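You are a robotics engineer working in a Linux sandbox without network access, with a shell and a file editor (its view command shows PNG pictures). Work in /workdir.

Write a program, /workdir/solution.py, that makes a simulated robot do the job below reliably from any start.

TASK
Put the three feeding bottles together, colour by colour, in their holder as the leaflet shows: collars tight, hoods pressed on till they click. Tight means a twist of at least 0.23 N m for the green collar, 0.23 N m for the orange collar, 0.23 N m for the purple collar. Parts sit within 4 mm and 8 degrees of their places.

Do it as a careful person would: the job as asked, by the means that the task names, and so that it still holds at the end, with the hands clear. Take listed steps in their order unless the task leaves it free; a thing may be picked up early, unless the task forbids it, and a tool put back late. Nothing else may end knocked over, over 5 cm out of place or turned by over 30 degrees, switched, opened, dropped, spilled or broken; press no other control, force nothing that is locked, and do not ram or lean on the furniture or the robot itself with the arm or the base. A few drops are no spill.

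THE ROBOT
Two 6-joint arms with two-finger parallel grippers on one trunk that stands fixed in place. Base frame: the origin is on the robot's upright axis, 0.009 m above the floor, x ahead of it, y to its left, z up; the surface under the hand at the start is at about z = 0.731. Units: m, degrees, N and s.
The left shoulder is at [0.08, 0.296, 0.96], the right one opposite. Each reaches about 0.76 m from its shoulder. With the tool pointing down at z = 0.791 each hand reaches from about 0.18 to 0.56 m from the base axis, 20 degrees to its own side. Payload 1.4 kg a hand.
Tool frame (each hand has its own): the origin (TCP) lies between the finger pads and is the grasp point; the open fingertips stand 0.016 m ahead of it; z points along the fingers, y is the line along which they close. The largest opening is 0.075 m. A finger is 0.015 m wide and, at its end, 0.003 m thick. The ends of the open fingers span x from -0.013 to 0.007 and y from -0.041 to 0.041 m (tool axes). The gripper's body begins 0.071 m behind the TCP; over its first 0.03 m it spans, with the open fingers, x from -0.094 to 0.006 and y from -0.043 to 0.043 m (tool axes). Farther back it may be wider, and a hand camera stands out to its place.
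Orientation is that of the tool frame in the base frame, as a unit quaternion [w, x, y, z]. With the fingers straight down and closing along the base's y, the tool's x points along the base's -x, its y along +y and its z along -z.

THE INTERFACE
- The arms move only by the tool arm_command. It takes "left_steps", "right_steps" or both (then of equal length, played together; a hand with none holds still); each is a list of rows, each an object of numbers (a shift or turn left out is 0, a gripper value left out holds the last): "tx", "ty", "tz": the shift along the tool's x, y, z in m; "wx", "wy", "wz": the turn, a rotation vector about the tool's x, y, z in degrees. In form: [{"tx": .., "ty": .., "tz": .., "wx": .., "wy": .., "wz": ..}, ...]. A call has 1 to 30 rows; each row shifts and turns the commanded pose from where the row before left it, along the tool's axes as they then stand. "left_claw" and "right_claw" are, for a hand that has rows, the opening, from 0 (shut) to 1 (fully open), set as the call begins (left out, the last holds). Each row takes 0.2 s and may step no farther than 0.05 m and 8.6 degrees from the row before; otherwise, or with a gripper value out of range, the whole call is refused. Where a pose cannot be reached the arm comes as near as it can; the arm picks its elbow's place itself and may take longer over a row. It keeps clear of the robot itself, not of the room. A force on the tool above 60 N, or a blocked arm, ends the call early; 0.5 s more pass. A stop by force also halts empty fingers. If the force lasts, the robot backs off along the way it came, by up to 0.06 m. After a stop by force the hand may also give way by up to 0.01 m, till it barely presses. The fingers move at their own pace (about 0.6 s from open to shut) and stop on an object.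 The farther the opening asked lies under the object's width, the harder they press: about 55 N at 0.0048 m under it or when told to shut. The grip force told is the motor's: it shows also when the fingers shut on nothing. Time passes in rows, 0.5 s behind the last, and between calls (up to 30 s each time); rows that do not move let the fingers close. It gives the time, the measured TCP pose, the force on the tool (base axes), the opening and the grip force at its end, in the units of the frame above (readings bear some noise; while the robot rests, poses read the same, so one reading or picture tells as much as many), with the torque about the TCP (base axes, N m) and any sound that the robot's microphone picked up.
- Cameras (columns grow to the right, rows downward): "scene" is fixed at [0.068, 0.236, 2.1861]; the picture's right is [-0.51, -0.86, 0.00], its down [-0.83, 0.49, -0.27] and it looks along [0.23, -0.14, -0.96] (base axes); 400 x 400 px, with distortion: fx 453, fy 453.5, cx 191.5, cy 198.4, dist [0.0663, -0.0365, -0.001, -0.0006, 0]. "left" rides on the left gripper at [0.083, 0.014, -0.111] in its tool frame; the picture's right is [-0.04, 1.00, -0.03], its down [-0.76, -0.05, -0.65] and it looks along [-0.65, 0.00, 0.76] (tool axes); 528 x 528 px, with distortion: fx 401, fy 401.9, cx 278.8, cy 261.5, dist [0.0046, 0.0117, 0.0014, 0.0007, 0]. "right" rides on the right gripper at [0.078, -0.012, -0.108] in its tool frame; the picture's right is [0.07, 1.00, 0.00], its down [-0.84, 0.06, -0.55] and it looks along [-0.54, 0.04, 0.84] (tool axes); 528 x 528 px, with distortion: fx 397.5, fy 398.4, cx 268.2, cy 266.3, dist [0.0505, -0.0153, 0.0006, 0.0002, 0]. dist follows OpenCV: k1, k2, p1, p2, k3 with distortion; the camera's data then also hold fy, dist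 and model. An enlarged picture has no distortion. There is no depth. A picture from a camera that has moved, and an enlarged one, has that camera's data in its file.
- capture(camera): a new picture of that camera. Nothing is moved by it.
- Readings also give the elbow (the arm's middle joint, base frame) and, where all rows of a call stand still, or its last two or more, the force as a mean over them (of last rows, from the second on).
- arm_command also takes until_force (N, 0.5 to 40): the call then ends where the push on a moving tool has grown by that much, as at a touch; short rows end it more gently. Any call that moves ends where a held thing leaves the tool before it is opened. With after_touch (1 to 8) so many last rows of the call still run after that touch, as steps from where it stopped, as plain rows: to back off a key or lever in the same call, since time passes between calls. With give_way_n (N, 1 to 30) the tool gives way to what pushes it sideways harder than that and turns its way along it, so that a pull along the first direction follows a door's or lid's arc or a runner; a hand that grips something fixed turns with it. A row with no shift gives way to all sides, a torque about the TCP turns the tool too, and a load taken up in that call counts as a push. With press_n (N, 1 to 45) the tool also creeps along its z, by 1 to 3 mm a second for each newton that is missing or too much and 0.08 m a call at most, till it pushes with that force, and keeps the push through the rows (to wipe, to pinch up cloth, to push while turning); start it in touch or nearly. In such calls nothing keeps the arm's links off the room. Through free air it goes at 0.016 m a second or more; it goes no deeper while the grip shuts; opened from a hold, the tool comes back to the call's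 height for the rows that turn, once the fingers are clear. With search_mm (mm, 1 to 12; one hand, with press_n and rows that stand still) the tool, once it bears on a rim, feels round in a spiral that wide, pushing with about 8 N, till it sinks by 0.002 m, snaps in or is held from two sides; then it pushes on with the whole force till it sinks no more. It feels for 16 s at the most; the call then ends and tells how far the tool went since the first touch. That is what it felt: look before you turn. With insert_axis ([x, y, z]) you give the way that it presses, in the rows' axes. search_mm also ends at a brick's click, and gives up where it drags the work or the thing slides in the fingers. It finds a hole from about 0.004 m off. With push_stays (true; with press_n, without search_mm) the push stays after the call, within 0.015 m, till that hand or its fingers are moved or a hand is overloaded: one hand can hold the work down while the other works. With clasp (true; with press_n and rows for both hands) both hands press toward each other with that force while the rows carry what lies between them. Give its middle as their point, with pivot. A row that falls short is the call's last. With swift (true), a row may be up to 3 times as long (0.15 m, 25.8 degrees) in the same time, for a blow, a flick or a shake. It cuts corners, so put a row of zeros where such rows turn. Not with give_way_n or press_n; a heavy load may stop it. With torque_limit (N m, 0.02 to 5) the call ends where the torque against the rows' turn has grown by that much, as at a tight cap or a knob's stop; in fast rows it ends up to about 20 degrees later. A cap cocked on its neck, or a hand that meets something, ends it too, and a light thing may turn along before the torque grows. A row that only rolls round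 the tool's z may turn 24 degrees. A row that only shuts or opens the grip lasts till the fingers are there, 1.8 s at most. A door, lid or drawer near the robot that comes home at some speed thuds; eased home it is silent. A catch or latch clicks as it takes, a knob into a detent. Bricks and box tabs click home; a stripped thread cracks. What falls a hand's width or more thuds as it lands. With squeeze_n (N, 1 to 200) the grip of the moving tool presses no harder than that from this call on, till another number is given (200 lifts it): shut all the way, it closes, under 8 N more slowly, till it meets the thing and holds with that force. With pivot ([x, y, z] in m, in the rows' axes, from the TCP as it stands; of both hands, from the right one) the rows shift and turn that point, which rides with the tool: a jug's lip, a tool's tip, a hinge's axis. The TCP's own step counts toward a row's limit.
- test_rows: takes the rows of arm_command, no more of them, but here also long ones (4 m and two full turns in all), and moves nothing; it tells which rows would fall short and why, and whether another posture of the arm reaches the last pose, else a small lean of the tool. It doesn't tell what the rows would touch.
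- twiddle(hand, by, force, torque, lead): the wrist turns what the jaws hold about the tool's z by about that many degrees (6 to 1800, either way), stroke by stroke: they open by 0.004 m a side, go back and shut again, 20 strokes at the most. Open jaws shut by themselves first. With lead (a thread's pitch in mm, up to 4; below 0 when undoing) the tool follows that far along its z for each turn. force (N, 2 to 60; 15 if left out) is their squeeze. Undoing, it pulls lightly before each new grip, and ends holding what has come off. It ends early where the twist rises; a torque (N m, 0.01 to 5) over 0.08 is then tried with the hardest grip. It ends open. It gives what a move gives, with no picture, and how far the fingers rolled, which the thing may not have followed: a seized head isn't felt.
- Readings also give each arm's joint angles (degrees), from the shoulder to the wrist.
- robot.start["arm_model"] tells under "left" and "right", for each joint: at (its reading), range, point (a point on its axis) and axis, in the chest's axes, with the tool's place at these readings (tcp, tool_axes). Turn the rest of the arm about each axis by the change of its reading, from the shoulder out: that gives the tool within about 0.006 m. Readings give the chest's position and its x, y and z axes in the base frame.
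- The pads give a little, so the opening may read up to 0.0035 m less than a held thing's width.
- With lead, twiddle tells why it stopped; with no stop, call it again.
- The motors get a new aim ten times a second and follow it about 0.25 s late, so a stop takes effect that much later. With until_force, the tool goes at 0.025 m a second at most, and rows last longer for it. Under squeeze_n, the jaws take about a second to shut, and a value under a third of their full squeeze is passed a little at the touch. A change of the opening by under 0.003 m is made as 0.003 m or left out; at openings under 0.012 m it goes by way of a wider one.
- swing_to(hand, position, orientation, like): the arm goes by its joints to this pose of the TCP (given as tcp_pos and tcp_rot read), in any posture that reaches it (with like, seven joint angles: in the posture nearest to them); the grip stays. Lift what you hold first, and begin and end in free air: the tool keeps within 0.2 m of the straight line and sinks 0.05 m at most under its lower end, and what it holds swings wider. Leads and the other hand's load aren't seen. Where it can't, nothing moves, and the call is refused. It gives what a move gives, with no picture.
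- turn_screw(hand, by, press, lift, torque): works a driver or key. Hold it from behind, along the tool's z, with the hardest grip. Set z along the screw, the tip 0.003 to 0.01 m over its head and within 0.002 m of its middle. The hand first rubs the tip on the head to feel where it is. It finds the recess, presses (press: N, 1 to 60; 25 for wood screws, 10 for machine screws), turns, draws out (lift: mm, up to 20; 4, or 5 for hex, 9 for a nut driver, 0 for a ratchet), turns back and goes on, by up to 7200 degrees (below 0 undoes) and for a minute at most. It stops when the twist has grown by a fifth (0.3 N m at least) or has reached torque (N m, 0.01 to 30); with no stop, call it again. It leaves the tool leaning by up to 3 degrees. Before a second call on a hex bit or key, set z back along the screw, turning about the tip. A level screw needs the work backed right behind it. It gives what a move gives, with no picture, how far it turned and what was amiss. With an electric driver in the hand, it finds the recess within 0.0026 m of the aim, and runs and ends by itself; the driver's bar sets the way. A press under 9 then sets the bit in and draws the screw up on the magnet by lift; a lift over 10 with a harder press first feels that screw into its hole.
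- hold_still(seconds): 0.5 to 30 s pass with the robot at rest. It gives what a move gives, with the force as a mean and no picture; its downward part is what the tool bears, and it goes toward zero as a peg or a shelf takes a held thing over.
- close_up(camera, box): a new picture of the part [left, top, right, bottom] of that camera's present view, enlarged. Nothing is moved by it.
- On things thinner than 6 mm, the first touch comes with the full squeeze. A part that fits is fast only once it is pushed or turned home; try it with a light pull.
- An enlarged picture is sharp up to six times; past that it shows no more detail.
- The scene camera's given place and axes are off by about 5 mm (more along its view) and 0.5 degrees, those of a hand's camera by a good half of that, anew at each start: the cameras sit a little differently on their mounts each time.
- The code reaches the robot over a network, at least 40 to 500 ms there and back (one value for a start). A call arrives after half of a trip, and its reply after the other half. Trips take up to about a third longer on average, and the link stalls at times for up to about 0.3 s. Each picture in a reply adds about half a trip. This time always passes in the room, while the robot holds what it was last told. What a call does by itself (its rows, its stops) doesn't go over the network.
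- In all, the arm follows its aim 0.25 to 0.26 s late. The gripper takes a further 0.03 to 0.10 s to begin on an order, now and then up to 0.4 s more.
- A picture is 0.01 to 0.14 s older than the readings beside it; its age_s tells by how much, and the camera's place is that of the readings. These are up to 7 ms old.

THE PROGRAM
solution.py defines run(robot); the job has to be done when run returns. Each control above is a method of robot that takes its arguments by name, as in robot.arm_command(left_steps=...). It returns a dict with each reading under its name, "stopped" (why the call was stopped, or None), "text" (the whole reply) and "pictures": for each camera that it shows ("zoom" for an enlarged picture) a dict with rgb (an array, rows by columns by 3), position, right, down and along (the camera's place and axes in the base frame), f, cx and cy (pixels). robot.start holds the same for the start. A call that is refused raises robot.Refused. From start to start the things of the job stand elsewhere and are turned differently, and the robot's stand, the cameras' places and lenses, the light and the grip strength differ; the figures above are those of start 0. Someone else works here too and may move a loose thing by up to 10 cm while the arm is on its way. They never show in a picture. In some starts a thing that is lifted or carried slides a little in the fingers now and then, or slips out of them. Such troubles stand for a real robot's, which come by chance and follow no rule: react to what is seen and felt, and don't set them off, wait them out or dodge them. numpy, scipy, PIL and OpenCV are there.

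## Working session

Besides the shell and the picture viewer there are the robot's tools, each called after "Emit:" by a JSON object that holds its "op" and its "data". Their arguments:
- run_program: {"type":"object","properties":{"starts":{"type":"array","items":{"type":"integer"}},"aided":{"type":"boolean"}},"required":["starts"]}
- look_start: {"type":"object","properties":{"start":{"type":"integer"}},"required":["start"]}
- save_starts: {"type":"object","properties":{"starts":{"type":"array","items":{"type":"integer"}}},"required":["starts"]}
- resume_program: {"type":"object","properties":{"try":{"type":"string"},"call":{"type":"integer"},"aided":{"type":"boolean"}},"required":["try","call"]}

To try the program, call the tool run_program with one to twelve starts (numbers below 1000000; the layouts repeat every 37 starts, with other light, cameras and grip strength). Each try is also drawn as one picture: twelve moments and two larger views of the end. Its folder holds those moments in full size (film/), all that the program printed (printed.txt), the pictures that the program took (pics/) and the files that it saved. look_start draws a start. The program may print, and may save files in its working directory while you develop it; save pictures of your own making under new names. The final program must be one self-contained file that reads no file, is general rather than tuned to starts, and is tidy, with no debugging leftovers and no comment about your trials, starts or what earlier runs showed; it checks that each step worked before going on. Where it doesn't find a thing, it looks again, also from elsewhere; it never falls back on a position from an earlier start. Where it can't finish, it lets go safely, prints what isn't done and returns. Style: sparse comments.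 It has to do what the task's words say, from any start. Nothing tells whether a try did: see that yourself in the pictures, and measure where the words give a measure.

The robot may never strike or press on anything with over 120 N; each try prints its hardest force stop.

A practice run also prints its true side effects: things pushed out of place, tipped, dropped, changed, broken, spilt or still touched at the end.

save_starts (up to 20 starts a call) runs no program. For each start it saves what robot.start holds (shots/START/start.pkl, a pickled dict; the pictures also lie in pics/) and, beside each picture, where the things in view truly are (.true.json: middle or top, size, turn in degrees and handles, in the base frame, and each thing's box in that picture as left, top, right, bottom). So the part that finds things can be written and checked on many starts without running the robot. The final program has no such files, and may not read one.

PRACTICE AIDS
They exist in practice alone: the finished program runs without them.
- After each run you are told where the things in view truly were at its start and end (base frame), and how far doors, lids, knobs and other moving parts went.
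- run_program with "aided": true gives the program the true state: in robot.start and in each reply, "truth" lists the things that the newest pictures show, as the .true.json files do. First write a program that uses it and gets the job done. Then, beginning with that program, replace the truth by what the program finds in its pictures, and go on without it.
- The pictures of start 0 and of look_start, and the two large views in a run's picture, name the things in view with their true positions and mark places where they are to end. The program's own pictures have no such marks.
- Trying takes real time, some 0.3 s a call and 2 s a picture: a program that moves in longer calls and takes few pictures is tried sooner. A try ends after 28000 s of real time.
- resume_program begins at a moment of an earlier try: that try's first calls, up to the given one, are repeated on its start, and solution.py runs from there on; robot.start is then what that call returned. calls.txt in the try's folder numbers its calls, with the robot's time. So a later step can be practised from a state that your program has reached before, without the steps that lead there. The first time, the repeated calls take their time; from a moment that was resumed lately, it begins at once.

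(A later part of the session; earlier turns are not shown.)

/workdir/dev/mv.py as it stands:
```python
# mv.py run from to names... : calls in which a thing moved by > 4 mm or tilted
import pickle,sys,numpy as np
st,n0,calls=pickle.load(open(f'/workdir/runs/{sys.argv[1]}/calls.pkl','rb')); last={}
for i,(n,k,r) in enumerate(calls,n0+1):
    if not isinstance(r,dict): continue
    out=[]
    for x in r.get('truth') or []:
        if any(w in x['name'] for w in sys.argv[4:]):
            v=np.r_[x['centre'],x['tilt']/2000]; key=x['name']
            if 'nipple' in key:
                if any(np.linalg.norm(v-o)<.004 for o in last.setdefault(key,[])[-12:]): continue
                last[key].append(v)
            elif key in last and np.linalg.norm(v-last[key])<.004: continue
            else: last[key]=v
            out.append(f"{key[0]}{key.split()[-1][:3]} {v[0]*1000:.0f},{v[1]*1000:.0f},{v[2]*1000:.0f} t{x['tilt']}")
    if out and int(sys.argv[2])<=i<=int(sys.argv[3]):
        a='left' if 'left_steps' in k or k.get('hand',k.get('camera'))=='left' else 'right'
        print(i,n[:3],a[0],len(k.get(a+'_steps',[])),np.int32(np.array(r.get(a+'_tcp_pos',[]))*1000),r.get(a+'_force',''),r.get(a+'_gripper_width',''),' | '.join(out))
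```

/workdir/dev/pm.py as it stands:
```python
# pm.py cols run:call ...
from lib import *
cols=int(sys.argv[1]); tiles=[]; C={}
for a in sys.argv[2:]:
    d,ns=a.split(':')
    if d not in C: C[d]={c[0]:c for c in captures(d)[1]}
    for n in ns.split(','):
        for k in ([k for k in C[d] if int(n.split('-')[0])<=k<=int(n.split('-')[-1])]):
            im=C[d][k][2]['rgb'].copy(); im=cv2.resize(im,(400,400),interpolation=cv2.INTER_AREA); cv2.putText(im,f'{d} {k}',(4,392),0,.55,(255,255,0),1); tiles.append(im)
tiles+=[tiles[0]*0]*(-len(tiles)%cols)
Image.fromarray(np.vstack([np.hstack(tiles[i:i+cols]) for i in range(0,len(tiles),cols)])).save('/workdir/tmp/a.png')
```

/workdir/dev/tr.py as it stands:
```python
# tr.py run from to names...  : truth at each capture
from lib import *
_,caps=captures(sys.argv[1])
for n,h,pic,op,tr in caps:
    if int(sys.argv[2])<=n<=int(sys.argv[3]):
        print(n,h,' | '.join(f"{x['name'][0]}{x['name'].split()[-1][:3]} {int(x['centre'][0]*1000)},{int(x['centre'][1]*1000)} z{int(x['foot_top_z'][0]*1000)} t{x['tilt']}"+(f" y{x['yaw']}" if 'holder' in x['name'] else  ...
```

```bash
cd /workdir; W=190 ./TR 044_start28 1 14 3; python3 dev/mv.py 044_start28 280 425 nipple holder | cut -c1-200
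```

```text
[291 605.7] settle [2.43 -1.82 3.79] [0.06 -0.98 -0.13 -0.08 0.21 -0.06]
[292 608.6] settle [2.25 -2. 3.86] [-0.01 -0.88 -0.5 0.21 0.39 0.06]
[293 611.5] settle [2.55 -1.9 3.72] [-0. -1.07 -0.25 -0.17 0.5 0.18]
[294 614.4] settle [2.92 -1.66 3.78] [0.11 -1.32 0.18 -0.65 0.31 -0.15]
[295 617.3] settle [2.34 -2.54 3.66] [0.01 -1.03 -0.25 -0.38 0.33 -0.11]
[296 620.2] settle [2.83 -1.73 3.79] [0.07 -1.07 -0.29 -0.39 0.46 -0.06]
[297 623.1] settle [2.71 -1.75 3.79] [0.11 -1.1 -0.29 -0.46 0.38 -0.08]
[298 626.0] settle [2.63 -1.34 3.73] [0.11 -1.3 0.09 -0.83 0.51 -0.15]
[299 628.9] settle [2.41 -1.65 3.79] [0.13 -1.17 -0.1 -0.61 0.44 -0.1]
[300 631.8] settle [1.64 -2.53 3.72] [0. -1.16 -0.1 -0.65 0.5 0.03]
[301 634.7] settle [2.62 -1.84 3.61] [0.11 -1.08 -0.2 -0.6 0.48 -0.06]
[302 637.8] settle [2.6 -1.87 3.79] [0.16 -1.11 -0.24 -0.56 0.37 -0.09]
[303 641.0] >> arm_command stopped in row 1 (left hand): the held thing left the tool; the commanded pose is now the measured one [stopped in row 1 (left hand): the held thing left the tool;
[305 642.8] TROUBLE the left arm was stopped (stopped in row 1 (left hand): the held thing left the tool; the commanded pose is now the measured one)
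```

```bash
cd /workdir; python3 dev/tr.py 044_start31 78 101 "green feed" holder | cut -c1-210; cd dev; python3 pm.py 3 044_start31:81,96,98
```

```text
81 left bhol 550,-95 z738 t0 y-104.0 | gbot 688,238 z742 t0
86 left bhol 550,-95 z738 t0 y-104.0 | gbot 567,-23 z786 t0
96 left bhol 552,-90 z738 t0 y-105.0 | gbot 572,-18 z746 t0
98 left bhol 552,-90 z738 t0 y-105.0 | gbot 570,-14 z768 t2
```

View /workdir/tmp/a.png

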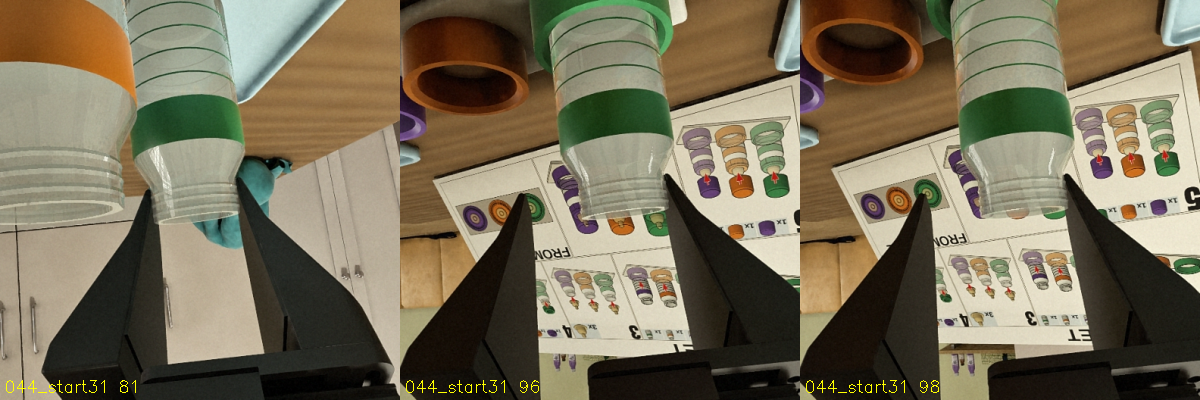

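```bash
cd /workdir; cat > dev/cling.py <<'E'
import pickle,sys,numpy as np,collections
cnt=collections.Counter()
for run in sys.argv[1:]:
    try: st,n0,calls=pickle.load(open(f'{run}/calls.pkl','rb'))
    except Exception as e: continue
    prev=None
    for i,(n,k,r) in enumerate(calls,n0+1):
        if not isinstance(r,dict) or 'left_tcp_pos' not in r: continue
        if prev and n=='arm_command' and r.get('truth') and prev.get('truth'):
            for a in('left','right'):
                w0,w1=prev[a+'_gripper_width'],r[a+'_gripper_width']
                if prev[a+'_finger_force']>4 and w1>w0+0.008 and w0>0.005:
                    kind='nip' if w0<0.03 else 'bot' if w0<0.042 else 'col'
                    p=np.array(r[a+'_tcp_pos'])
                    best=0;nm=''
                    for x in r['truth']:
                        if np.linalg.norm(np.array(x['centre'])[:2]-p[:2])<0.04:
                            d=min([np.linalg.norm((np.array(x['centre'])-y['centre'])[:2]) for y in prev['truth'] if y['name']==x['name']] or [0])
                            if d>=best: best,nm=d,x['name']
                    if nm:
                        cnt[kind]+=1
                        if best>0.0035: print(run[-11:],i,a,nm,round(best*1000,1),round(w0*1000,1),prev[a+'_finger_force'],round(p[2],3))
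        prev=r
print(cnt)
E
python3 dev/cling.py runs/03[5-9]_* runs/040_* runs/044_* | tail -50
```

```text
/039_start7 249 right purple hood 6.7 46.2 33.3 0.784
/040_start0 85 left green feeding bottle 5.8 35.9 30.9 0.836
/040_start0 250 right silicone nipple 13.9 44.9 55.2 0.851
040_start18 386 right silicone nipple 4.0 48.8 58.8 0.858
040_start18 741 right green hood 4.0 50.2 58.3 0.896
040_start19 337 right silicone nipple 22.4 20.1 9.0 0.897
040_start19 675 right silicone nipple 3.6 49.8 53.9 0.865
040_start19 712 right green collar 3.6 51.2 54.2 0.871
040_start20 547 left silicone nipple 4.1 47.3 52.8 0.849
040_start20 703 left silicone nipple 5.4 47.3 53.0 0.853
/044_start0 580 right silicone nipple 3.6 40.6 55.4 0.859
/044_start0 768 left green hood 6.1 46.4 54.8 0.867
/044_start0 878 right purple hood 9.9 46.4 54.7 0.766
/044_start1 410 right silicone nipple 4.0 50.4 57.7 0.872
/044_start1 695 right silicone nipple 3.6 51.2 58.1 0.86
/044_start1 720 right green collar 3.6 51.2 58.0 0.862
044_start15 754 right green hood 9.4 45.0 54.2 0.767
044_start17 370 right silicone nipple 9.4 43.7 50.0 0.866
044_start23 147 left bottle holder 5.8 36.8 30.2 0.855
044_start23 545 right purple feeding bottle 5.7 46.9 52.6 0.861
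044_start23 552 right silicone nipple 5.8 47.6 53.6 0.86
044_start23 558 right silicone nipple 5.8 46.5 53.2 0.861
044_start23 565 right silicone nipple 5.8 47.1 52.7 0.86
044_start23 572 right silicone nipple 5.8 47.6 52.7 0.859
044_start23 579 right silicone nipple 5.8 46.2 52.5 0.861
044_start23 585 right silicone nipple 5.0 47.6 52.8 0.861
044_start23 591 right silicone nipple 5.4 47.6 53.0 0.861
044_start28 625 right orange hood 6.1 46.7 7.1 0.799
044_start31 94 left green feeding bottle 5.8 35.7 30.3 0.843
044_start34 1156 left orange hood 4.1 47.1 59.6 0.851
044_start35 534 right silicone nipple 4.5 45.9 50.6 0.858
044_start35 549 right silicone nipple 4.1 45.5 50.8 0.854
044_start35 581 right silicone nipple 4.1 45.5 51.0 0.857
044_start35 608 right silicone nipple 4.1 46.7 50.8 0.855
044_start35 623 right silicone nipple 4.0 46.9 50.4 0.861
044_start35 632 right silicone nipple 4.0 45.6 50.7 0.862
044_start35 701 right silicone nipple 3.6 46.6 50.8 0.856
044_start35 722 right purple collar 4.1 45.8 50.6 0.852
044_start35 731 right silicone nipple 4.0 46.2 51.1 0.85
044_start35 739 right silicone nipple 5.1 47.0 50.8 0.85
044_start35 746 right silicone nipple 3.6 46.7 51.8 0.853
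Counter({'col': 470, 'bot': 50, 'nip': 49})
```

```bash
cd /workdir; W=190 ./T 044_start28 270 291 XXX; python3 dev/tr.py 044_start28 270 310 nipple | cut -c1-200; sed -n '303p' runs/044_start28/calls.txt | cut -c1-300
```

```text
[272 561.5] recapture nipple 0.3657 [0.4 16.1 0.]
[272 561.5] view gh:0.75/0.3 oh:0.79/0.2 cn:0.09!1.0 ph:0.87/0.5 gr:0.91!0.1 gb:0.03!0.3 cn:0.69/0.4 or:0.88!0.6 ob:0.80/0.3 pr:0.77!0.4 pb:0.69/0.3 [0.01 -0.02 -0.01 -0.01 0.03 0.04]
[272 561.5] T nipple [0.392, 0.164] z0.866 yaw3.0 tilt0 nipple [0.211, 0.413] z0.742 yaw-65.0 tilt0 nipple [0.366, 0.237] z0.841 yaw11.0 tilt0 
[272 561.5] held nipple 0.3705 [1.6 0.02 -2.03] [-0.092 -0.05 -0.]
[272 561.5] held search 0.3974 [1.64 0.02 -2.1] [-0.087 -0.053 -0.]
[272 561.5] held soft 0.1349 -0.2314
[274 567.8] stoop [2.8 -1.8 11.3] [0.02 1.31 -0.62 0.47 0.08 -0.03] [-0.9 0.8 0.5]
[275 569.7] stoop [0.47 -0.58 3.75] [-0.04 1.46 -0.7 0.51 0.13 0.02] [-0.8 0.2 0.1]
[276 571.2] stoop [-1.22 0.01 -0.82] [0.01 1.5 -0.72 0.48 0.08 -0.05] [-2.7 -0.5 1.5]
[280 576.7] release nipple 0.7007
[282 580.9] recapture nipple 0.341 [4.2 14.9 0.]
[282 580.9] view gh:0.88/0.3 oh:0.77/0.2 oc:0.94/0.2 cn:0.13!0.9 ph:0.81/0.3 gr:0.91!0.1 gb:0.13!0.3 cn:0.82/0.3 or:0.85!0.6 ob:0.72/0.4 cn:0.61/0.5 pr:0.70!0.5 pb:0.64/0.4 [0.04 0.08 0.01 -
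[282 580.9] misfit nipple 0.6602 1.0 [-0.1 -1.1 -5.2] [0.042 -0.693 0.]
[282 580.9] T holder [0.392, 0.164] z0.738 yaw-71.0 tilt0 nipple [0.391, 0.164] z0.841 yaw3.0 tilt0 bottle [0.392, 0.165] z0.746 yaw-15.0 tilt0 nipple [0.211, 0.413] z0.742 yaw-65.0 tilt0 ni
[282 580.9] stand up nipple [-0.08 0.621 -0.779] left 15 -36 126.9571
[282 580.9] hover left nipple [0.42 -0.033 0.785] 1.4345 [-43.2 53.3 68.6 43.2 -9. -32.8]
[286 590.3] recapture nipple 0.3851 [5. 8.5 0.]
[286 590.3] view gh:0.89/0.4 oh:0.63/0.8 oc:0.85/0.3 gc:0.94/0.2 cn:0.06!0.7 ph:0.80/0.6 [0.08 0.01 0. -0.01 0.05 -0.05]
[288 595.6] recapture nipple 0.299 [2.2 14.7 0.]
[288 595.6] view gh:0.81/1.0 oh:0.70/0.3 oc:0.83/0.3 cn:0.07!0.8 ph:0.77/0.6 [-0.01 0.02 -0. -0.06 -0.02 0.]
[288 595.6] take [0.001 -0.074 -0.004] [1. -1.7 12.]
[289 599.9] settle [3.44 -1.41 4.16] [0.1 -0.44 -0.35 0.21 0.26 -0.08]
[290 602.8] settle [2.04 -1.74 3.9] [0.04 -1.04 0.41 -0.45 0.16 -0.14]
[291 605.7] settle [2.43 -1.82 3.79] [0.06 -0.98 -0.13 -0.08 0.21 -0.06]
272 left snip 392,164 z866 t0 | snip 211,413 z742 t0 | snip 366,237 z841 t0
280 left snip 391,164 z841 t0 | snip 211,413 z742 t0 | snip 366,237 z841 t0
282 left snip 391,164 z841 t0 | snip 211,413 z742 t0 | snip 366,237 z841 t0
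286 left snip 391,164 z841 t0 | snip 211,413 z742 t0
288 left snip 391,164 z841 t0 | snip 211,413 z742 t0
303 641.0 s arm_command
```

```bash
cd /workdir; W=230 ./T 044_start28 0 135 XXX | grep -v "^\[[0-9]* [0-9.]*\] view" | head -70
```

```text
[7 6.7] adopt nipple [0.253 0.365 0.745] 0.8793 0.9193
[7 6.7] adopt orange ring [0.403 0.176 0.749] 0.847 0.887
[7 6.7] adopt purple ring [0.431 0.103 0.749] 0.8187 0.8587
[7 6.7] adopt green ring [0.375 0.247 0.749] 0.8053 0.8453
[7 6.7] adopt orange bottle [0.396 0.404 0.745] 0.7574 0.7974
[7 6.7] adopt purple bottle [0.334 0.446 0.745] 0.7318 0.7718
[13 17.8] adopt green bottle [0.36 0.54 0.743] 0.8063 0.8463
[13 17.8] visit the left camera cant be brought to look there
[19 24.9] visit the left camera cant be brought to look there
[25 34.2] visit the left camera cant be brought to look there
[31 44.4] visit the left camera cant be brought to look there
[34 47.6] adopt nipple [0.199 0.414 0.743] 0.917 0.957
[40 60.1] doubt nipple
[40 60.1] adopt nipple [0.184 0.5 0.744] 0.917 0.997
[43 67.0] adopt nipple [0.668 0.105 0.744] 0.7329 0.7729
[67 111.4] doubt nipple
[67 111.4] adopt green hood [0.455 -0.135 0.744] 0.899 0.939
[67 111.4] adopt orange hood [0.424 -0.055 0.744] 0.8856 0.9256
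[67 111.4] adopt orange collar [0.345 -0.077 0.744] 0.8352 0.8752
[67 111.4] adopt green collar [0.369 -0.159 0.744] 0.8341 0.8741
[67 111.4] adopt purple collar [0.386 -0.257 0.744] 0.8323 0.8723
[67 111.4] adopt purple hood [0.503 -0.222 0.744] 0.7837 0.8237
[100 164.2] scale*232 229.8214 [0.23] tray z 0.7431 views 31 [6, 3, 5, 4, 4, 0, 6, 3, 3, 7, 0, 4, 4, 0, 4, 6, 4, 3, 3, 6, 7, 6, 4, 4, 6, 4, 7, 5, 8, 4, 4]
[100 164.2] left off [0.54 0.32 0.35 1.98 -0.63 -2.27] base [2.52 -0.55 -0.11] [0.07 -1.06 0.02] sag [0.03 0.6] mount [-1.7 -2.4 5.6] [0.197 -0.136 0.052] tips 12 [-1.2 -2.3 5.7] [0.092 0.062 0.189]
[100 164.2] right off [-0.15 0.08 -0.06 0.02 1.36 0.72] base [-2.51 0.54 0.56] [-0.042 -0.662 -0.006] sag [0.06 0.6] mount [4.9 0.85 -0.42] [-0.362 0.169 -0.066] tips 11 [5.7 0.7 -0.4] [0.19 0.074 0.335]
[100 164.2] nipple [0.242 0.362 0.764] 10 0.8985 0.2747
[100 164.2] orange ring [0.385 0.167 0.758] 18 0.8563 0.232
[100 164.2] purple ring [0.411 0.094 0.758] 14 0.8575 0.2559
[100 164.2] green ring [0.36 0.24 0.758] 19 0.7945 0.2479
[100 164.2] orange bottle [0.386 0.396 0.793] 14 0.7826 0.3025
[100 164.2] purple bottle [0.326 0.441 0.793] 13 0.7843 0.2727
[100 164.2] green bottle [0.361 0.545 0.793] 9 0.7872 0.2843
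[100 164.2] nipple [0.186 0.501 0.764] 4 0.8603 0.3287
[100 164.2] green hood [0.459 -0.116 0.766] 6 0.8774 0.2212
[100 164.2] orange hood [0.428 -0.034 0.766] 8 0.8431 0.2778
[100 164.2] orange collar [0.345 -0.058 0.753] 4 0.7542 0.2143
[100 164.2] green collar [0.37 -0.142 0.753] 6 0.8934 0.2336
[100 164.2] purple collar [0.387 -0.242 0.753] 3 0.8763 0.2073
[100 164.2] purple hood [0.507 -0.204 0.766] 6 0.8029 0.2167
[100 164.2] CHECKPOINT survey
[109 183.2] misfit green ring 0.8356 1.0 [-0.032 -0.052 0.756] [-0.164 -0.217 0.]
[112 185.7] misfit orange ring 0.8425 1.0 [-0.15 0.05 1.26] [-0.391 0.001 0.]
[115 188.2] misfit purple ring 0.7958 1.0 [0.01 0.08 1.05] [-0.378 -0.117 0.]
[118 191.8] hunt nipple 1 cream [(0.6, array([0.653, 0.107, 0.757])), (0.5, array([0.87 , 0.036, 0.778]))]
[118 191.8] hunt nipple 1 None [(0.6, array([0.653, 0.107, 0.757]))]
[118 191.8] hunt nipple 13 cream [(0.64, array([0.646, 0.116, 0.777])), (0.72, array([0.651, 0.11 , 0.767])), (0.63, array([0.642, 0.109, 0.775])), (0.58, array([0.646, 0.11 , 0.784])), (0.57, array([0.643, 0.1 , 0.776])), (0.54, 
[118 191.8] hunt nipple 13 None [(0.69, array([0.647, 0.113, 0.772])), (0.67, array([0.647, 0.107, 0.779])), (0.56, array([0.644, 0.119, 0.78])), (0.61, array([0.64 , 0.157, 0.775])), (0.59, array([0.684, 0.15 , 0.742]))]
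[118 191.8] T nipple [0.195, 0.498] z0.742 yaw53.0 tilt0 nipple [0.211, 0.413] z0.742 yaw-65.0 tilt0 nipple [0.25, 0.36] z0.742 yaw51.0 tilt0 
[121 199.0] hunt nipple 1 cream [(0.59, array([0.875, 0.266, 0.768]))]
[121 199.0] hunt nipple 1 None [(0.6, array([0.881, 0.268, 0.764]))]
[121 199.0] hunt nipple 13 cream [(0.84, array([0.63 , 0.113, 0.801])), (0.52, array([0.65 , 0.12 , 0.781])), (0.54, array([0.643, 0.126, 0.786])), (0.55, array([0.664, 0.122, 0.785])), (0.51, array([0.69 , 0.115, 0.764]))]
[121 199.0] hunt nipple 13 None [(0.66, array([0.631, 0.113, 0.8])), (0.9, array([0.627, 0.114, 0.804])), (0.84, array([0.63 , 0.113, 0.801])), (0.55, array([0.653, 0.115, 0.794])), (0.55, array([0.645, 0.127, 0.788])), (0.52, arr
[121 199.0] T nipple [0.195, 0.498] z0.742 yaw53.0 tilt0 nipple [0.211, 0.413] z0.742 yaw-65.0 tilt0 nipple [0.25, 0.36] z0.742 yaw51.0 tilt0 
[124 207.5] hunt nipple 1 cream [(0.55, array([0.653, 0.109, 0.759]))]
[124 207.5] hunt nipple 1 None [(0.53, array([0.66 , 0.107, 0.751]))]
[124 207.5] hunt nipple 13 cream [(0.65, array([0.645, 0.108, 0.783])), (0.7, array([0.643, 0.109, 0.785])), (0.56, array([0.643, 0.109, 0.798])), (0.58, array([0.654, 0.102, 0.772])), (0.57, array([0.642, 0.12 , 0.783])), (0.52, 
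[124 207.5] hunt nipple 13 None [(0.65, array([0.645, 0.108, 0.783])), (0.52, array([0.663, 0.11 , 0.765])), (0.62, array([0.654, 0.102, 0.772])), (0.61, array([0.643, 0.122, 0.784])), (0.57, array([0.649, 0.109, 0.793])), (0.6, a
[124 207.5] T nipple [0.195, 0.498] z0.742 yaw53.0 tilt0 nipple [0.211, 0.413] z0.742 yaw-65.0 tilt0 nipple [0.25, 0.36] z0.742 yaw51.0 tilt0 
[127 214.4] hunt nipple 1 cream [(0.61, array([0.901, 0.033, 0.771]))]
[127 214.4] hunt nipple 1 None [(0.58, array([0.66 , 0.104, 0.752])), (0.53, array([0.894, 0.035, 0.775]))]
[127 214.4] hunt nipple 13 cream [(0.8, array([0.634, 0.112, 0.794])), (0.83, array([0.645, 0.11 , 0.784])), (0.65, array([0.646, 0.116, 0.781])), (0.52, array([0.629, 0.108, 0.798])), (0.59, array([0.657, 0.118, 0.773])), (0.51, 
[127 214.4] hunt nipple 13 None [(0.81, array([0.635, 0.112, 0.794])), (0.83, array([0.645, 0.11 , 0.784])), (0.58, array([0.643, 0.155, 0.777])), (0.56, array([0.637, 0.157, 0.782])), (0.68, array([0.646, 0.115, 0.781])), (0.52, 
[127 214.4] T nipple [0.195, 0.498] z0.742 yaw53.0 tilt0 nipple [0.211, 0.413] z0.742 yaw-65.0 tilt0 nipple [0.25, 0.36] z0.742 yaw51.0 tilt0 
[130 223.0] hunt nipple 1 cream [(0.6, array([0.875, 0.291, 0.763]))]
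[130 223.0] hunt nipple 1 None [(0.58, array([0.881, 0.293, 0.76]))]
[130 223.0] hunt nipple 13 cream [(0.84, array([0.627, 0.113, 0.802])), (0.75, array([0.624, 0.112, 0.804])), (0.59, array([0.694, 0.123, 0.759])), (0.6, array([0.872, 0.289, 0.779])), (0.55, array([0.873, 0.292, 0.778]))]
[130 223.0] hunt nipple 13 None [(0.88, array([0.626, 0.113, 0.802])), (0.75, array([0.624, 0.112, 0.804])), (0.54, array([0.62 , 0.159, 0.799])), (0.53, array([0.647, 0.121, 0.779])), (0.6, array([0.657, 0.119, 0.788])), (0.59, a
[130 223.0] T nipple [0.195, 0.498] z0.742 yaw53.0 tilt0 nipple [0.211, 0.413] z0.742 yaw-65.0 tilt0 nipple [0.25, 0.36] z0.742 yaw51.0 tilt0 
[133 233.4] hunt nipple 1 cream [(0.6, array([0.493, -0.284, 0.753])), (0.69, array([0.672, 0.081, 0.736])), (0.6, array([0.559, -0.26 , 0.754])), (0.54, array([0.587, -0.253, 0.753]))]
```

```bash
cd /workdir; W=230 ./T 044_start28 0 67 XXX | grep "view\|adopt nipple\|doubt" | head -40; cd dev; python3 pm.py 4 044_start28:7,13,34,37,40,43,46,49
```

```text
[7 6.7] view [0. 0. 0. 0. 0. 0.]
[7 6.7] adopt nipple [0.253 0.365 0.745] 0.8793 0.9193
[10 12.7] view or:0.93/0.2 pr:0.83/0.3 gr:0.84/0.2 [0.08 0. 0. 0.01 0.01 0.02]
[13 17.8] view or:0.96/0.2 gr:0.79/0.3 ob:0.77/0.3 pb:0.70/0.3 [-0.08 0.01 0.01 0.04 -0.05 -0.03]
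[16 21.8] view or:0.92/0.2 pr:0.84/0.3 gr:0.77/0.2 ob:0.82/0.2 [0.08 -0. 0. 0.01 -0.02 0.05]
[19 24.9] view cn:0.91/0.2 or:0.76/0.4 gr:0.80/0.3 pb:0.87/0.3 [0.15 -0. -0.01 -0.05 -0.01 0.05]
[22 29.2] view [0. 0. 0. 0. 0. 0.]
[25 34.2] view cn:0.97/0.3 gr:0.81/0.2 ob:0.82/0.4 pb:0.75/0.3 gb:0.79/0.4 [-0.07 -0.02 -0.01 0.02 -0.04 -0.03]
[28 39.0] view or:0.87/0.2 pr:0.82/0.3 gr:0.85/0.2 [0.04 0. 0.01 0.05 0.02 0.01]
[31 44.4] view ob:0.81/0.3 pb:0.76/0.3 gb:0.79/0.3 [-0.16 -0.01 0. 0.03 0.01 -0.01]
[34 47.6] view cn:0.92/0.2 or:0.70/0.3 gr:0.74/0.2 ob:0.75/0.3 pb:0.72/0.3 gb:0.77/0.3 [-0.14 0.04 0.01 -0.03 0.14 -0.08]
[34 47.6] adopt nipple [0.199 0.414 0.743] 0.917 0.957
[37 54.6] view [0. 0. 0. 0. 0. 0.]
[40 60.1] view cn:0.89/0.4 ob:0.80/0.3 pb:0.68/0.3 cn:0.25!1.0 [-0.03 -0. 0. 0. -0.03 -0.01]
[40 60.1] doubt nipple
[40 60.1] adopt nipple [0.184 0.5 0.744] 0.917 0.997
[43 67.0] view gr:0.81/0.2 ob:0.72/0.3 pb:0.78/0.2 gb:0.78/0.3 [0.06 0.01 0.02 0.08 0.03 0.02]
[43 67.0] adopt nipple [0.668 0.105 0.744] 0.7329 0.7729
[46 73.2] view cn:0.52/1.2 [0.24 -0.05 -0.04 -0.07 0.11 0.01]
[49 77.6] view cn:0.96/0.2 ob:0.78/0.3 pb:0.81/0.3 gb:0.87/0.3 [-0.17 0.03 0.03 0.01 -0.13 -0.02]
[52 82.8] view cn:0.89/0.2 or:0.86/0.3 pr:0.83/0.4 gr:0.85/0.3 ob:0.84/0.3 pb:0.87/0.3 cn:0.25!1.0 [-0.08 -0.01 0.01 0.02 -0.01 0.04]
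[55 88.8] view cn:0.45!0.5 ob:0.77/0.3 pb:0.81/0.3 gb:0.80/0.2 [0.19 -0.01 -0.02 -0.04 -0.01 -0.01]
[59 97.6] view or:0.90/0.2 pr:0.82/0.3 gr:0.73/0.2 [0.08 -0.02 -0. 0.01 -0.07 0.1]
[62 101.6] view or:0.90/0.3 pr:0.73/0.4 gr:0.81/0.3 cn:0.13!1.0 [-0.15 0.03 0.01 0.02 0.01 -0.08]
[67 111.4] view cn:0.37!0.8 [0. 0. 0. 0. 0. 0.]
[67 111.4] doubt nipple
```

View /workdir/tmp/a.png

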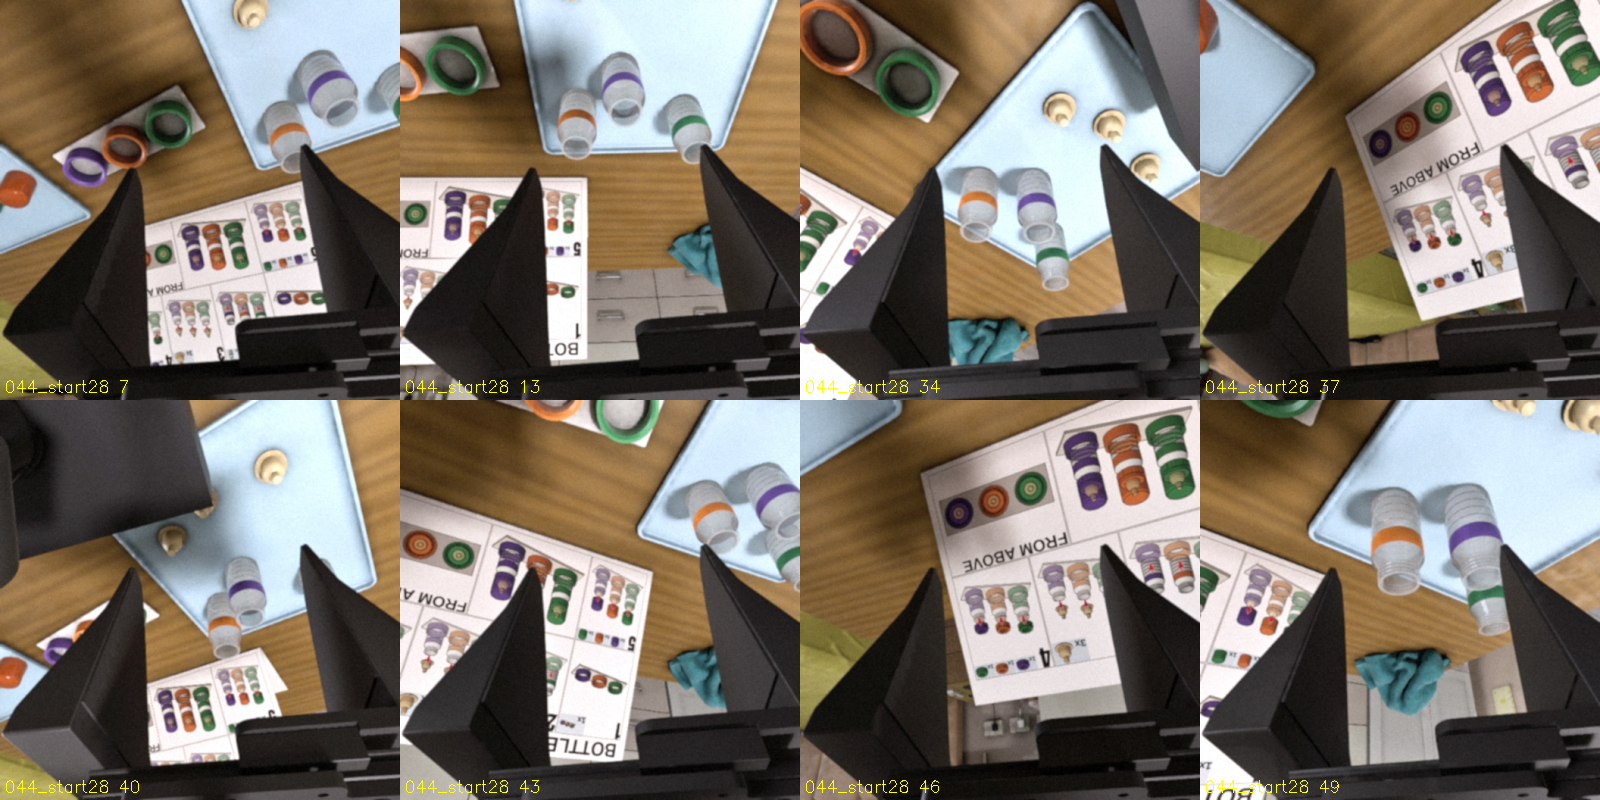

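```bash
cd /workdir; W=170 ./T 044_start25 128 232 "view\|hunt\|misfit" | grep -v CHECK | cut -c1-200 | awk '!/settle/ || (++n%4==0)' | head -60; python3 dev/mv.py 044_start25 125 240 "purple feed" | cut -c1-200
```

```text
[128 255.1] shut 0.0374 gap 0.004 F [-1.4 0.7 -0.1] M [-0.01 -0.02 0.] open 36.2 30.4
[129 255.1] T bottle [0.563, 0.192] z0.751 yaw-160.0 tilt0 
[130 258.7] hover left purple bottle [0.415 -0.065 0.748] 0.0 [-45.4 48.5 65.4 44.2 -3.2 -1.2]
[132 263.3] >> arm_command stopped in row 16 (left hand): the held thing left the tool; the commanded pose is now the measured one [heard: thud, stopped in row 16 (left h
[133 264.1] >> swing_to None [heard: thud, thud]
[134 264.8] TROUBLE the purple bottle slipped out of the left hand
[135 266.0] recover gap 0.004 F [2.2 -0.3 0.4] M [0.04 0.03 -0.01] open 0.0 42.1
[136 266.0] T holder [0.566, -0.116] z0.747 yaw-93.0 tilt0 bottle [0.57, -0.04] z0.755 yaw-101.0 tilt0 bottle [0.566, -0.116] z0.755 yaw83.0 tilt0 bottle [0.494, -0.396] 
[151 283.8] T holder [0.566, -0.116] z0.747 yaw-93.0 tilt0 bottle [0.57, -0.04] z0.755 yaw-101.0 tilt0 bottle [0.566, -0.116] z0.755 yaw83.0 tilt0 bottle [0.494, -0.396] 
[154 294.4] T holder [0.566, -0.116] z0.747 yaw-93.0 tilt0 bottle [0.57, -0.04] z0.755 yaw-101.0 tilt0 bottle [0.566, -0.116] z0.755 yaw83.0 tilt0 bottle [0.494, -0.396] 
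[157 306.5] T holder [0.566, -0.116] z0.747 yaw-93.0 tilt0 bottle [0.57, -0.04] z0.755 yaw-101.0 tilt0 bottle [0.566, -0.116] z0.755 yaw83.0 tilt0 bottle [0.494, -0.396] 
[163 325.5] examine purple bottle 0.6071 0.4507 [0.631 -0.116 0.779] [-0.994 0.066 -0.088]
[166 333.8] examine purple bottle 0.5476 0.5387 [0.606 -0.079 0.775] [-0.816 -0.577 -0.03]
[169 340.6] examine purple bottle 0.5814 0.4107 [0.62 -0.098 0.781] [-0.921 -0.06 -0.384]
[169 340.6] examined purple bottle [0.613 -0.107 0.791] [-0.973 0.006 -0.232] [np.float64(16.627271237931676), np.float64(4.385693163316741)] 38.9053
[169 340.6] T holder [0.566, -0.116] z0.747 yaw-93.0 tilt0 bottle [0.57, -0.04] z0.755 yaw-101.0 tilt0 bottle [0.566, -0.116] z0.755 yaw83.0 tilt0 bottle [0.494, -0.396] 
[169 340.6] T holder [0.566, -0.116] z0.747 yaw-93.0 tilt0 bottle [0.57, -0.04] z0.755 yaw-101.0 tilt0 bottle [0.566, -0.116] z0.755 yaw83.0 tilt0 bottle [0.494, -0.396] 
[172 347.4] T holder [0.566, -0.116] z0.747 yaw-93.0 tilt0 bottle [0.57, -0.04] z0.755 yaw-101.0 tilt0 bottle [0.566, -0.116] z0.755 yaw83.0 tilt0 bottle [0.494, -0.396] 
[175 357.7] T holder [0.566, -0.116] z0.747 yaw-93.0 tilt0 bottle [0.57, -0.04] z0.755 yaw-101.0 tilt0 bottle [0.566, -0.116] z0.755 yaw83.0 tilt0 bottle [0.494, -0.396] 
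[181 372.3] examine purple bottle 0.5776 0.5286 [0.562 0.031 0.779] [0.074 -0.995 -0.063]
[184 377.9] examine purple bottle 0.5068 0.4542 [0.608 0.009 0.786] [-0.57 -0.818 -0.083]
[187 383.3] examine purple bottle 0.5127 0.5214 [0.562 0.031 0.779] [0.089 -0.993 -0.072]
[190 388.6] examine purple bottle 0.6114 0.5745 [0.555 0.029 0.766] [0.224 -0.938 0.266]
[190 388.6] examined purple bottle [0.558 0.03 0.772] [0.155 -0.982 0.11] [np.float64(6.200324890425073), np.float64(6.301754890661343)] 19.7521
[190 388.6] T holder [0.566, -0.116] z0.747 yaw-93.0 tilt0 bottle [0.57, -0.04] z0.755 yaw-101.0 tilt0 bottle [0.566, -0.116] z0.755 yaw83.0 tilt0 bottle [0.494, -0.396] 
[190 388.6] T holder [0.566, -0.116] z0.747 yaw-93.0 tilt0 bottle [0.57, -0.04] z0.755 yaw-101.0 tilt0 bottle [0.566, -0.116] z0.755 yaw83.0 tilt0 bottle [0.494, -0.396] 
[193 398.4] T holder [0.566, -0.116] z0.747 yaw-93.0 tilt0 bottle [0.57, -0.04] z0.755 yaw-101.0 tilt0 bottle [0.566, -0.116] z0.755 yaw83.0 tilt0 bottle [0.494, -0.396] 
[196 409.6] T holder [0.566, -0.116] z0.747 yaw-93.0 tilt0 bottle [0.57, -0.04] z0.755 yaw-101.0 tilt0 bottle [0.566, -0.116] z0.755 yaw83.0 tilt0 bottle [0.494, -0.396] 
[202 424.1] examine purple bottle 0.5391 0.5088 [0.561 0.029 0.786] [0.077 -0.98 -0.183]
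[205 429.6] examine purple bottle 0.6242 0.528 [0.577 0.022 0.758] [-0.161 -0.937 0.31]
[208 435.3] examine purple bottle 0.6224 0.4542 [0.614 -0.005 0.774] [-0.792 -0.573 0.211]
[208 435.3] examined purple bottle [0.595 0.014 0.761] [-0.486 -0.827 0.283] [np.float64(14.150187208632499), np.float64(9.348317534956742)] 8.3516
[208 435.3] T holder [0.566, -0.116] z0.747 yaw-93.0 tilt0 bottle [0.57, -0.04] z0.755 yaw-101.0 tilt0 bottle [0.566, -0.116] z0.755 yaw83.0 tilt0 bottle [0.494, -0.396] 
[208 435.3] T holder [0.566, -0.116] z0.747 yaw-93.0 tilt0 bottle [0.57, -0.04] z0.755 yaw-101.0 tilt0 bottle [0.566, -0.116] z0.755 yaw83.0 tilt0 bottle [0.494, -0.396] 
[214 454.4] examine purple bottle 0.5379 0.5614 [0.588 -0.07 0.791] [-0.29 -0.957 0.006]
[217 462.7] examine purple bottle 0.5556 0.451 [0.592 -0.058 0.79] [-0.498 -0.863 -0.082]
[220 469.9] examine purple bottle 0.5816 0.4542 [0.595 -0.058 0.784] [-0.476 -0.873 -0.107]
[220 469.9] examined purple bottle [0.591 -0.058 0.79] [-0.487 -0.868 -0.094] [np.float64(1.1359580379349778), np.float64(1.57803841567591)] 37.1388
[220 469.9] T holder [0.566, -0.116] z0.747 yaw-93.0 tilt0 bottle [0.57, -0.04] z0.755 yaw-101.0 tilt0 bottle [0.566, -0.116] z0.755 yaw83.0 tilt0 bottle [0.494, -0.396] 
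[220 469.9] stand up purple bottle [-0.487 -0.868 -0.094] right 45 40 55.4593
[220 469.9] hover right purple bottle [0.547 -0.138 0.781] 10.0239 [10.5 44.9 96.1 4.8 31.1 34.9]
[226 486.2] take [-0.12 -0.3 2.11] [-1. -0. 9.4]
[229 495.2] shut 0.0374 gap 0.002 F [-1.4 -1.8 0.8] M [-0.02 0.02 0.] open 0.0 0.0
[230 496.2] shut 0.0374 gap 0.002 F [-0.6 -1.1 0.6] M [-0.01 -0.01 0.01] open 0.0 0.0
[230 496.2] TROUBLE the purple bottle wasnt gripped right
130 arm l 14 [560 191 894] [-2.7, 0.8, -1.1] 0.0362 pbot 561,192,842 t1
132 arm l 18 [418 -70 937] [1.3, -0.4, 0.3] 0.0 pbot 246,-121,503 t85
133 swi l 0 [419 -70 938] [0.3, -0.3, 0.4] 0.0 pbot 384,-330,36 t100
134 swi r 0 [ 264 -442 1021] [-0.5, -0.4, 0.9] 0.075 pbot 493,-396,32 t90
```

```bash
cd /workdir; tail -12 runs/044_start34/printed.txt | cut -c1-200; W=170 ./TR 044_start34 3 22 2 "view\|settle\|CHECK"; W=170 ./TR 044_start34 4 14 2 "view\|settle\|CHECK"
```

```text
the purple collar wasn't gripped right; looking again
the purple collar isn't where it was; looking again
the right arm was stopped (stopped in row 4 (right hand): the arm was blocked; the commanded pose is now the measured one); looking again
the left arm was stopped (stopped in row 4 (left hand): the arm was blocked; the commanded pose is now the measured one); looking again
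the orange hood isn't where it was; looking again
the orange hood can't be found; looking again
the orange hood can't be found; looking again
the left arm can't get there with the orange hood; looking again
the left arm can't get there with the orange hood; looking again
green: done
orange: not done, its hood isn't on
purple: not done, its hood isn't on
[729 1900.6] shut 0.0474 gap 0.004 F [0.3 0.4 -0.3] M [0.01 0.03 0.02] open 47.7 59.9
[730 1900.6] T hood [0.472, -0.349] z0.748 yaw-14.0 tilt0 
[731 1905.2] hover right orange hood [0.505 0.042 0.851] 0.16 [34.5 46.2 65.7 40.3 13.9 15.5]
[735 1914.7] T hood [0.483, 0.043] z0.902 yaw50.0 tilt0 
[735 1914.7] held orange hood 0.9173 [0.56 0.07 -1.46] [0.1 1.71 -0.07]
[735 1914.7] held soft -0.6066 0.643
[740 1935.1] hook err [-0.61 -0.29 3.91] [0.1 -0.2 -0.1] gap 0.005 F [-0.7 -1.8 1.1] M [0. -0.02 -0.01] open 47.7 60.3
[741 1940.1] hook err [0. -0.6 6.] [0.2 -0.1 -0.3] gap 0.007 F [-1.7 -2.1 1.9] M [-0.03 0.02 0.02] open 47.7 60.0
[742 1945.0] hook err [-1.29 -2.08 0.38] [-0.2 0.3 -0.] gap 0.007 F [-1.2 -0.9 1.7] M [-0.02 -0.01 -0.01] open 47.7 60.2
[743 1950.0] hook err [-0.172 -0.456 -0.031] [-0.1 -0.1 -0.1] gap 0.021 F [-0.5 0.6 2.2] M [-0.01 -0.05 0.03] open 47.7 59.4
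[744 1951.7] press 10 err [-0.85 -1.12 -0.87] [-0.4 -0.1 -0.1] gap 0.052 F [0.2 0.3 5.7] M [-0.01 -0.04 -0.01] open 47.7 60.2
[745 1953.5] press 16 err [-1.41 -1.27 -2.04] [-0.7 -0.1 0.1] gap 0.084 F [-1.8 -1.3 13.6] M [-0.02 -0.07 0.03] open 47.7 59.5
[746 1955.3] press 24 err [-2.04 -2.83 -4.16] [-1.3 0.1 -0.1] gap 0.126 F [-3. -2.2 22.6] M [-0.05 -0.12 0.02] open 47.7 59.5
[747 1957.0] press 32 err [-4.4 -5.3 -12.2] [-2.2 0.8 -0.] gap 0.160 F [-4.1 -5.1 28.] M [0.05 -0.2 0.03] open 47.7 60.1
[748 1958.8] press 40 err [-4.6 -6.6 -13.4] [-2.6 0.9 -0.2] gap 0.193 F [-1.8 -3. 33.4] M [0.09 -0.19 0.02] open 47.7 60.1
[749 1961.1] >> arm_command stopped in row 4 (right hand): the arm was blocked; the commanded pose is now the measured one [stopped in row 4 (right hand): the arm was blo
[751 1963.4] TROUBLE the right arm was stopped (stopped in row 4 (right hand): the arm was blocked; the commanded pose is now the measured one)
[803 2096.6] hook err [0.31 0.08 3.96] [-0.3 -0.3 -0.1] gap 0.005 F [-1.5 0.6 2.] M [0. -0.03 0.] open 47.1 60.0
[804 2101.6] hook err [-2.5 1.87 4.73] [0.1 0.3 -0.1] gap 0.005 F [-1.2 1.2 0.1] M [-0.02 -0.02 0.] open 47.1 59.7
[805 2106.6] hook err [-2.83 1.38 0.22] [0.2 0.4 -0.2] gap 0.004 F [-2.7 0.4 0.6] M [-0.02 -0.03 0.01] open 47.1 59.7
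[806 2111.6] hook err [-0.178 0.405 -0.097] [0.1 0.2 -0.1] gap 0.016 F [-0.3 0.9 3.7] M [0. 0. 0.03] open 47.1 60.1
[807 2113.3] press 10 err [-0.674 0.288 -0.93] [0.2 0.2 -0.1] gap 0.041 F [-1. 0.5 6.3] M [0. -0.03 0.03] open 47.1 59.9
[808 2115.1] press 16 err [-1.25 1.2 -1.45] [0.3 0.4 -0.] gap 0.068 F [0.2 -0.3 12.] M [-0.01 -0.02 0.01] open 47.1 60.5
[809 2116.9] press 24 err [-2.41 1.88 -2.77] [0.6 0.7 -0.1] gap 0.102 F [-2.3 1.7 22.6] M [0.02 -0.04 0.02] open 47.1 60.3
[810 2118.7] press 32 err [-5.5 4.1 -10.3] [1.3 1.6 -0.1] gap 0.129 F [-1. 0.3 27.5] M [-0.06 -0.08 -0.03] open 47.1 59.8
[811 2120.4] press 40 err [-6.1 4.6 -11.1] [1.4 1.8 -0.1] gap 0.161 F [-3.5 0.2 34.5] M [-0.08 -0.16 0.03] open 47.1 59.8
[812 2122.7] >> arm_command stopped in row 4 (left hand): the arm was blocked; the commanded pose is now the measured one [heard: snap, stopped in row 4 (left hand): the 
[814 2125.0] TROUBLE the left arm was stopped (stopped in row 4 (left hand): the arm was blocked; the commanded pose is now the measured one)
```

```bash
cd /workdir; cat > dev/rel.py <<'E'
# rel.py run colour: changes of collar yaw relative to bottle, when collar is down
import pickle,sys,numpy as np
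st,n0,calls=pickle.load(open(f'/workdir/runs/{sys.argv[1]}/calls.pkl','rb'))
for col in sys.argv[2:] or ('green','orange','purple'):
  last=None;out=[]
  for i,(n,k,r) in enumerate(calls,n0+1):
    if not isinstance(r,dict): continue
    t={x['name']:x for x in r.get('truth') or []}
    b,c=t.get(col+' feeding bottle'),t.get(col+' collar')
    if b and c and b['tilt']<8 and np.linalg.norm(np.subtract(b['centre'],c['centre'])[:2])<0.012:
        d=(c['yaw']-b['yaw']+180)%360-180 if 'yaw' in c else 0
        if last is None or abs((d-last+180)%360-180)>=3:
            out.append(f"{i}:{0 if last is None else (d-last+180)%360-180:+.0f}"); last=d
  print(col,' '.join(out))
E
python3 dev/rel.py 044_start34;python3 dev/rel.py 044_start23; python3 dev/rel.py 044_start35
```

```text
green 230:+0 366:-118 372:-117 378:-117 384:-116 390:-87
orange 256:+0 451:-63 458:-65 464:-63 471:-63 479:-63 485:-63 492:-63 498:-63 504:-49 552:-3 1104:+41
purple 339:+0 574:-74 582:-74 589:-73 597:-75 604:-74 611:-73 619:-74 626:-38 666:-3
green 268:+0 340:-117 347:-119 354:-116 364:-117 371:-36 413:-3
orange 294:+0 436:-82 443:-81 449:-84 456:-82 463:-83 470:-82 477:-10 520:-3
purple 319:+0 542:-75 549:-77 555:-77 562:-78 569:-78 576:-78 582:-39 729:-3
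green 261:+0 400:-72 407:-73 415:-72 424:-73 432:-72 439:-72 447:-66 498:-4
orange 289:+0 524:-41 531:-44 538:-42 546:-43 555:-43 561:-43 570:-42 578:-44 588:-42 596:-43 605:-42 613:-30 676:-3
purple 372:+0 698:-93 705:-92 712:-92 719:-93 728:-94 736:-36 785:-5
```

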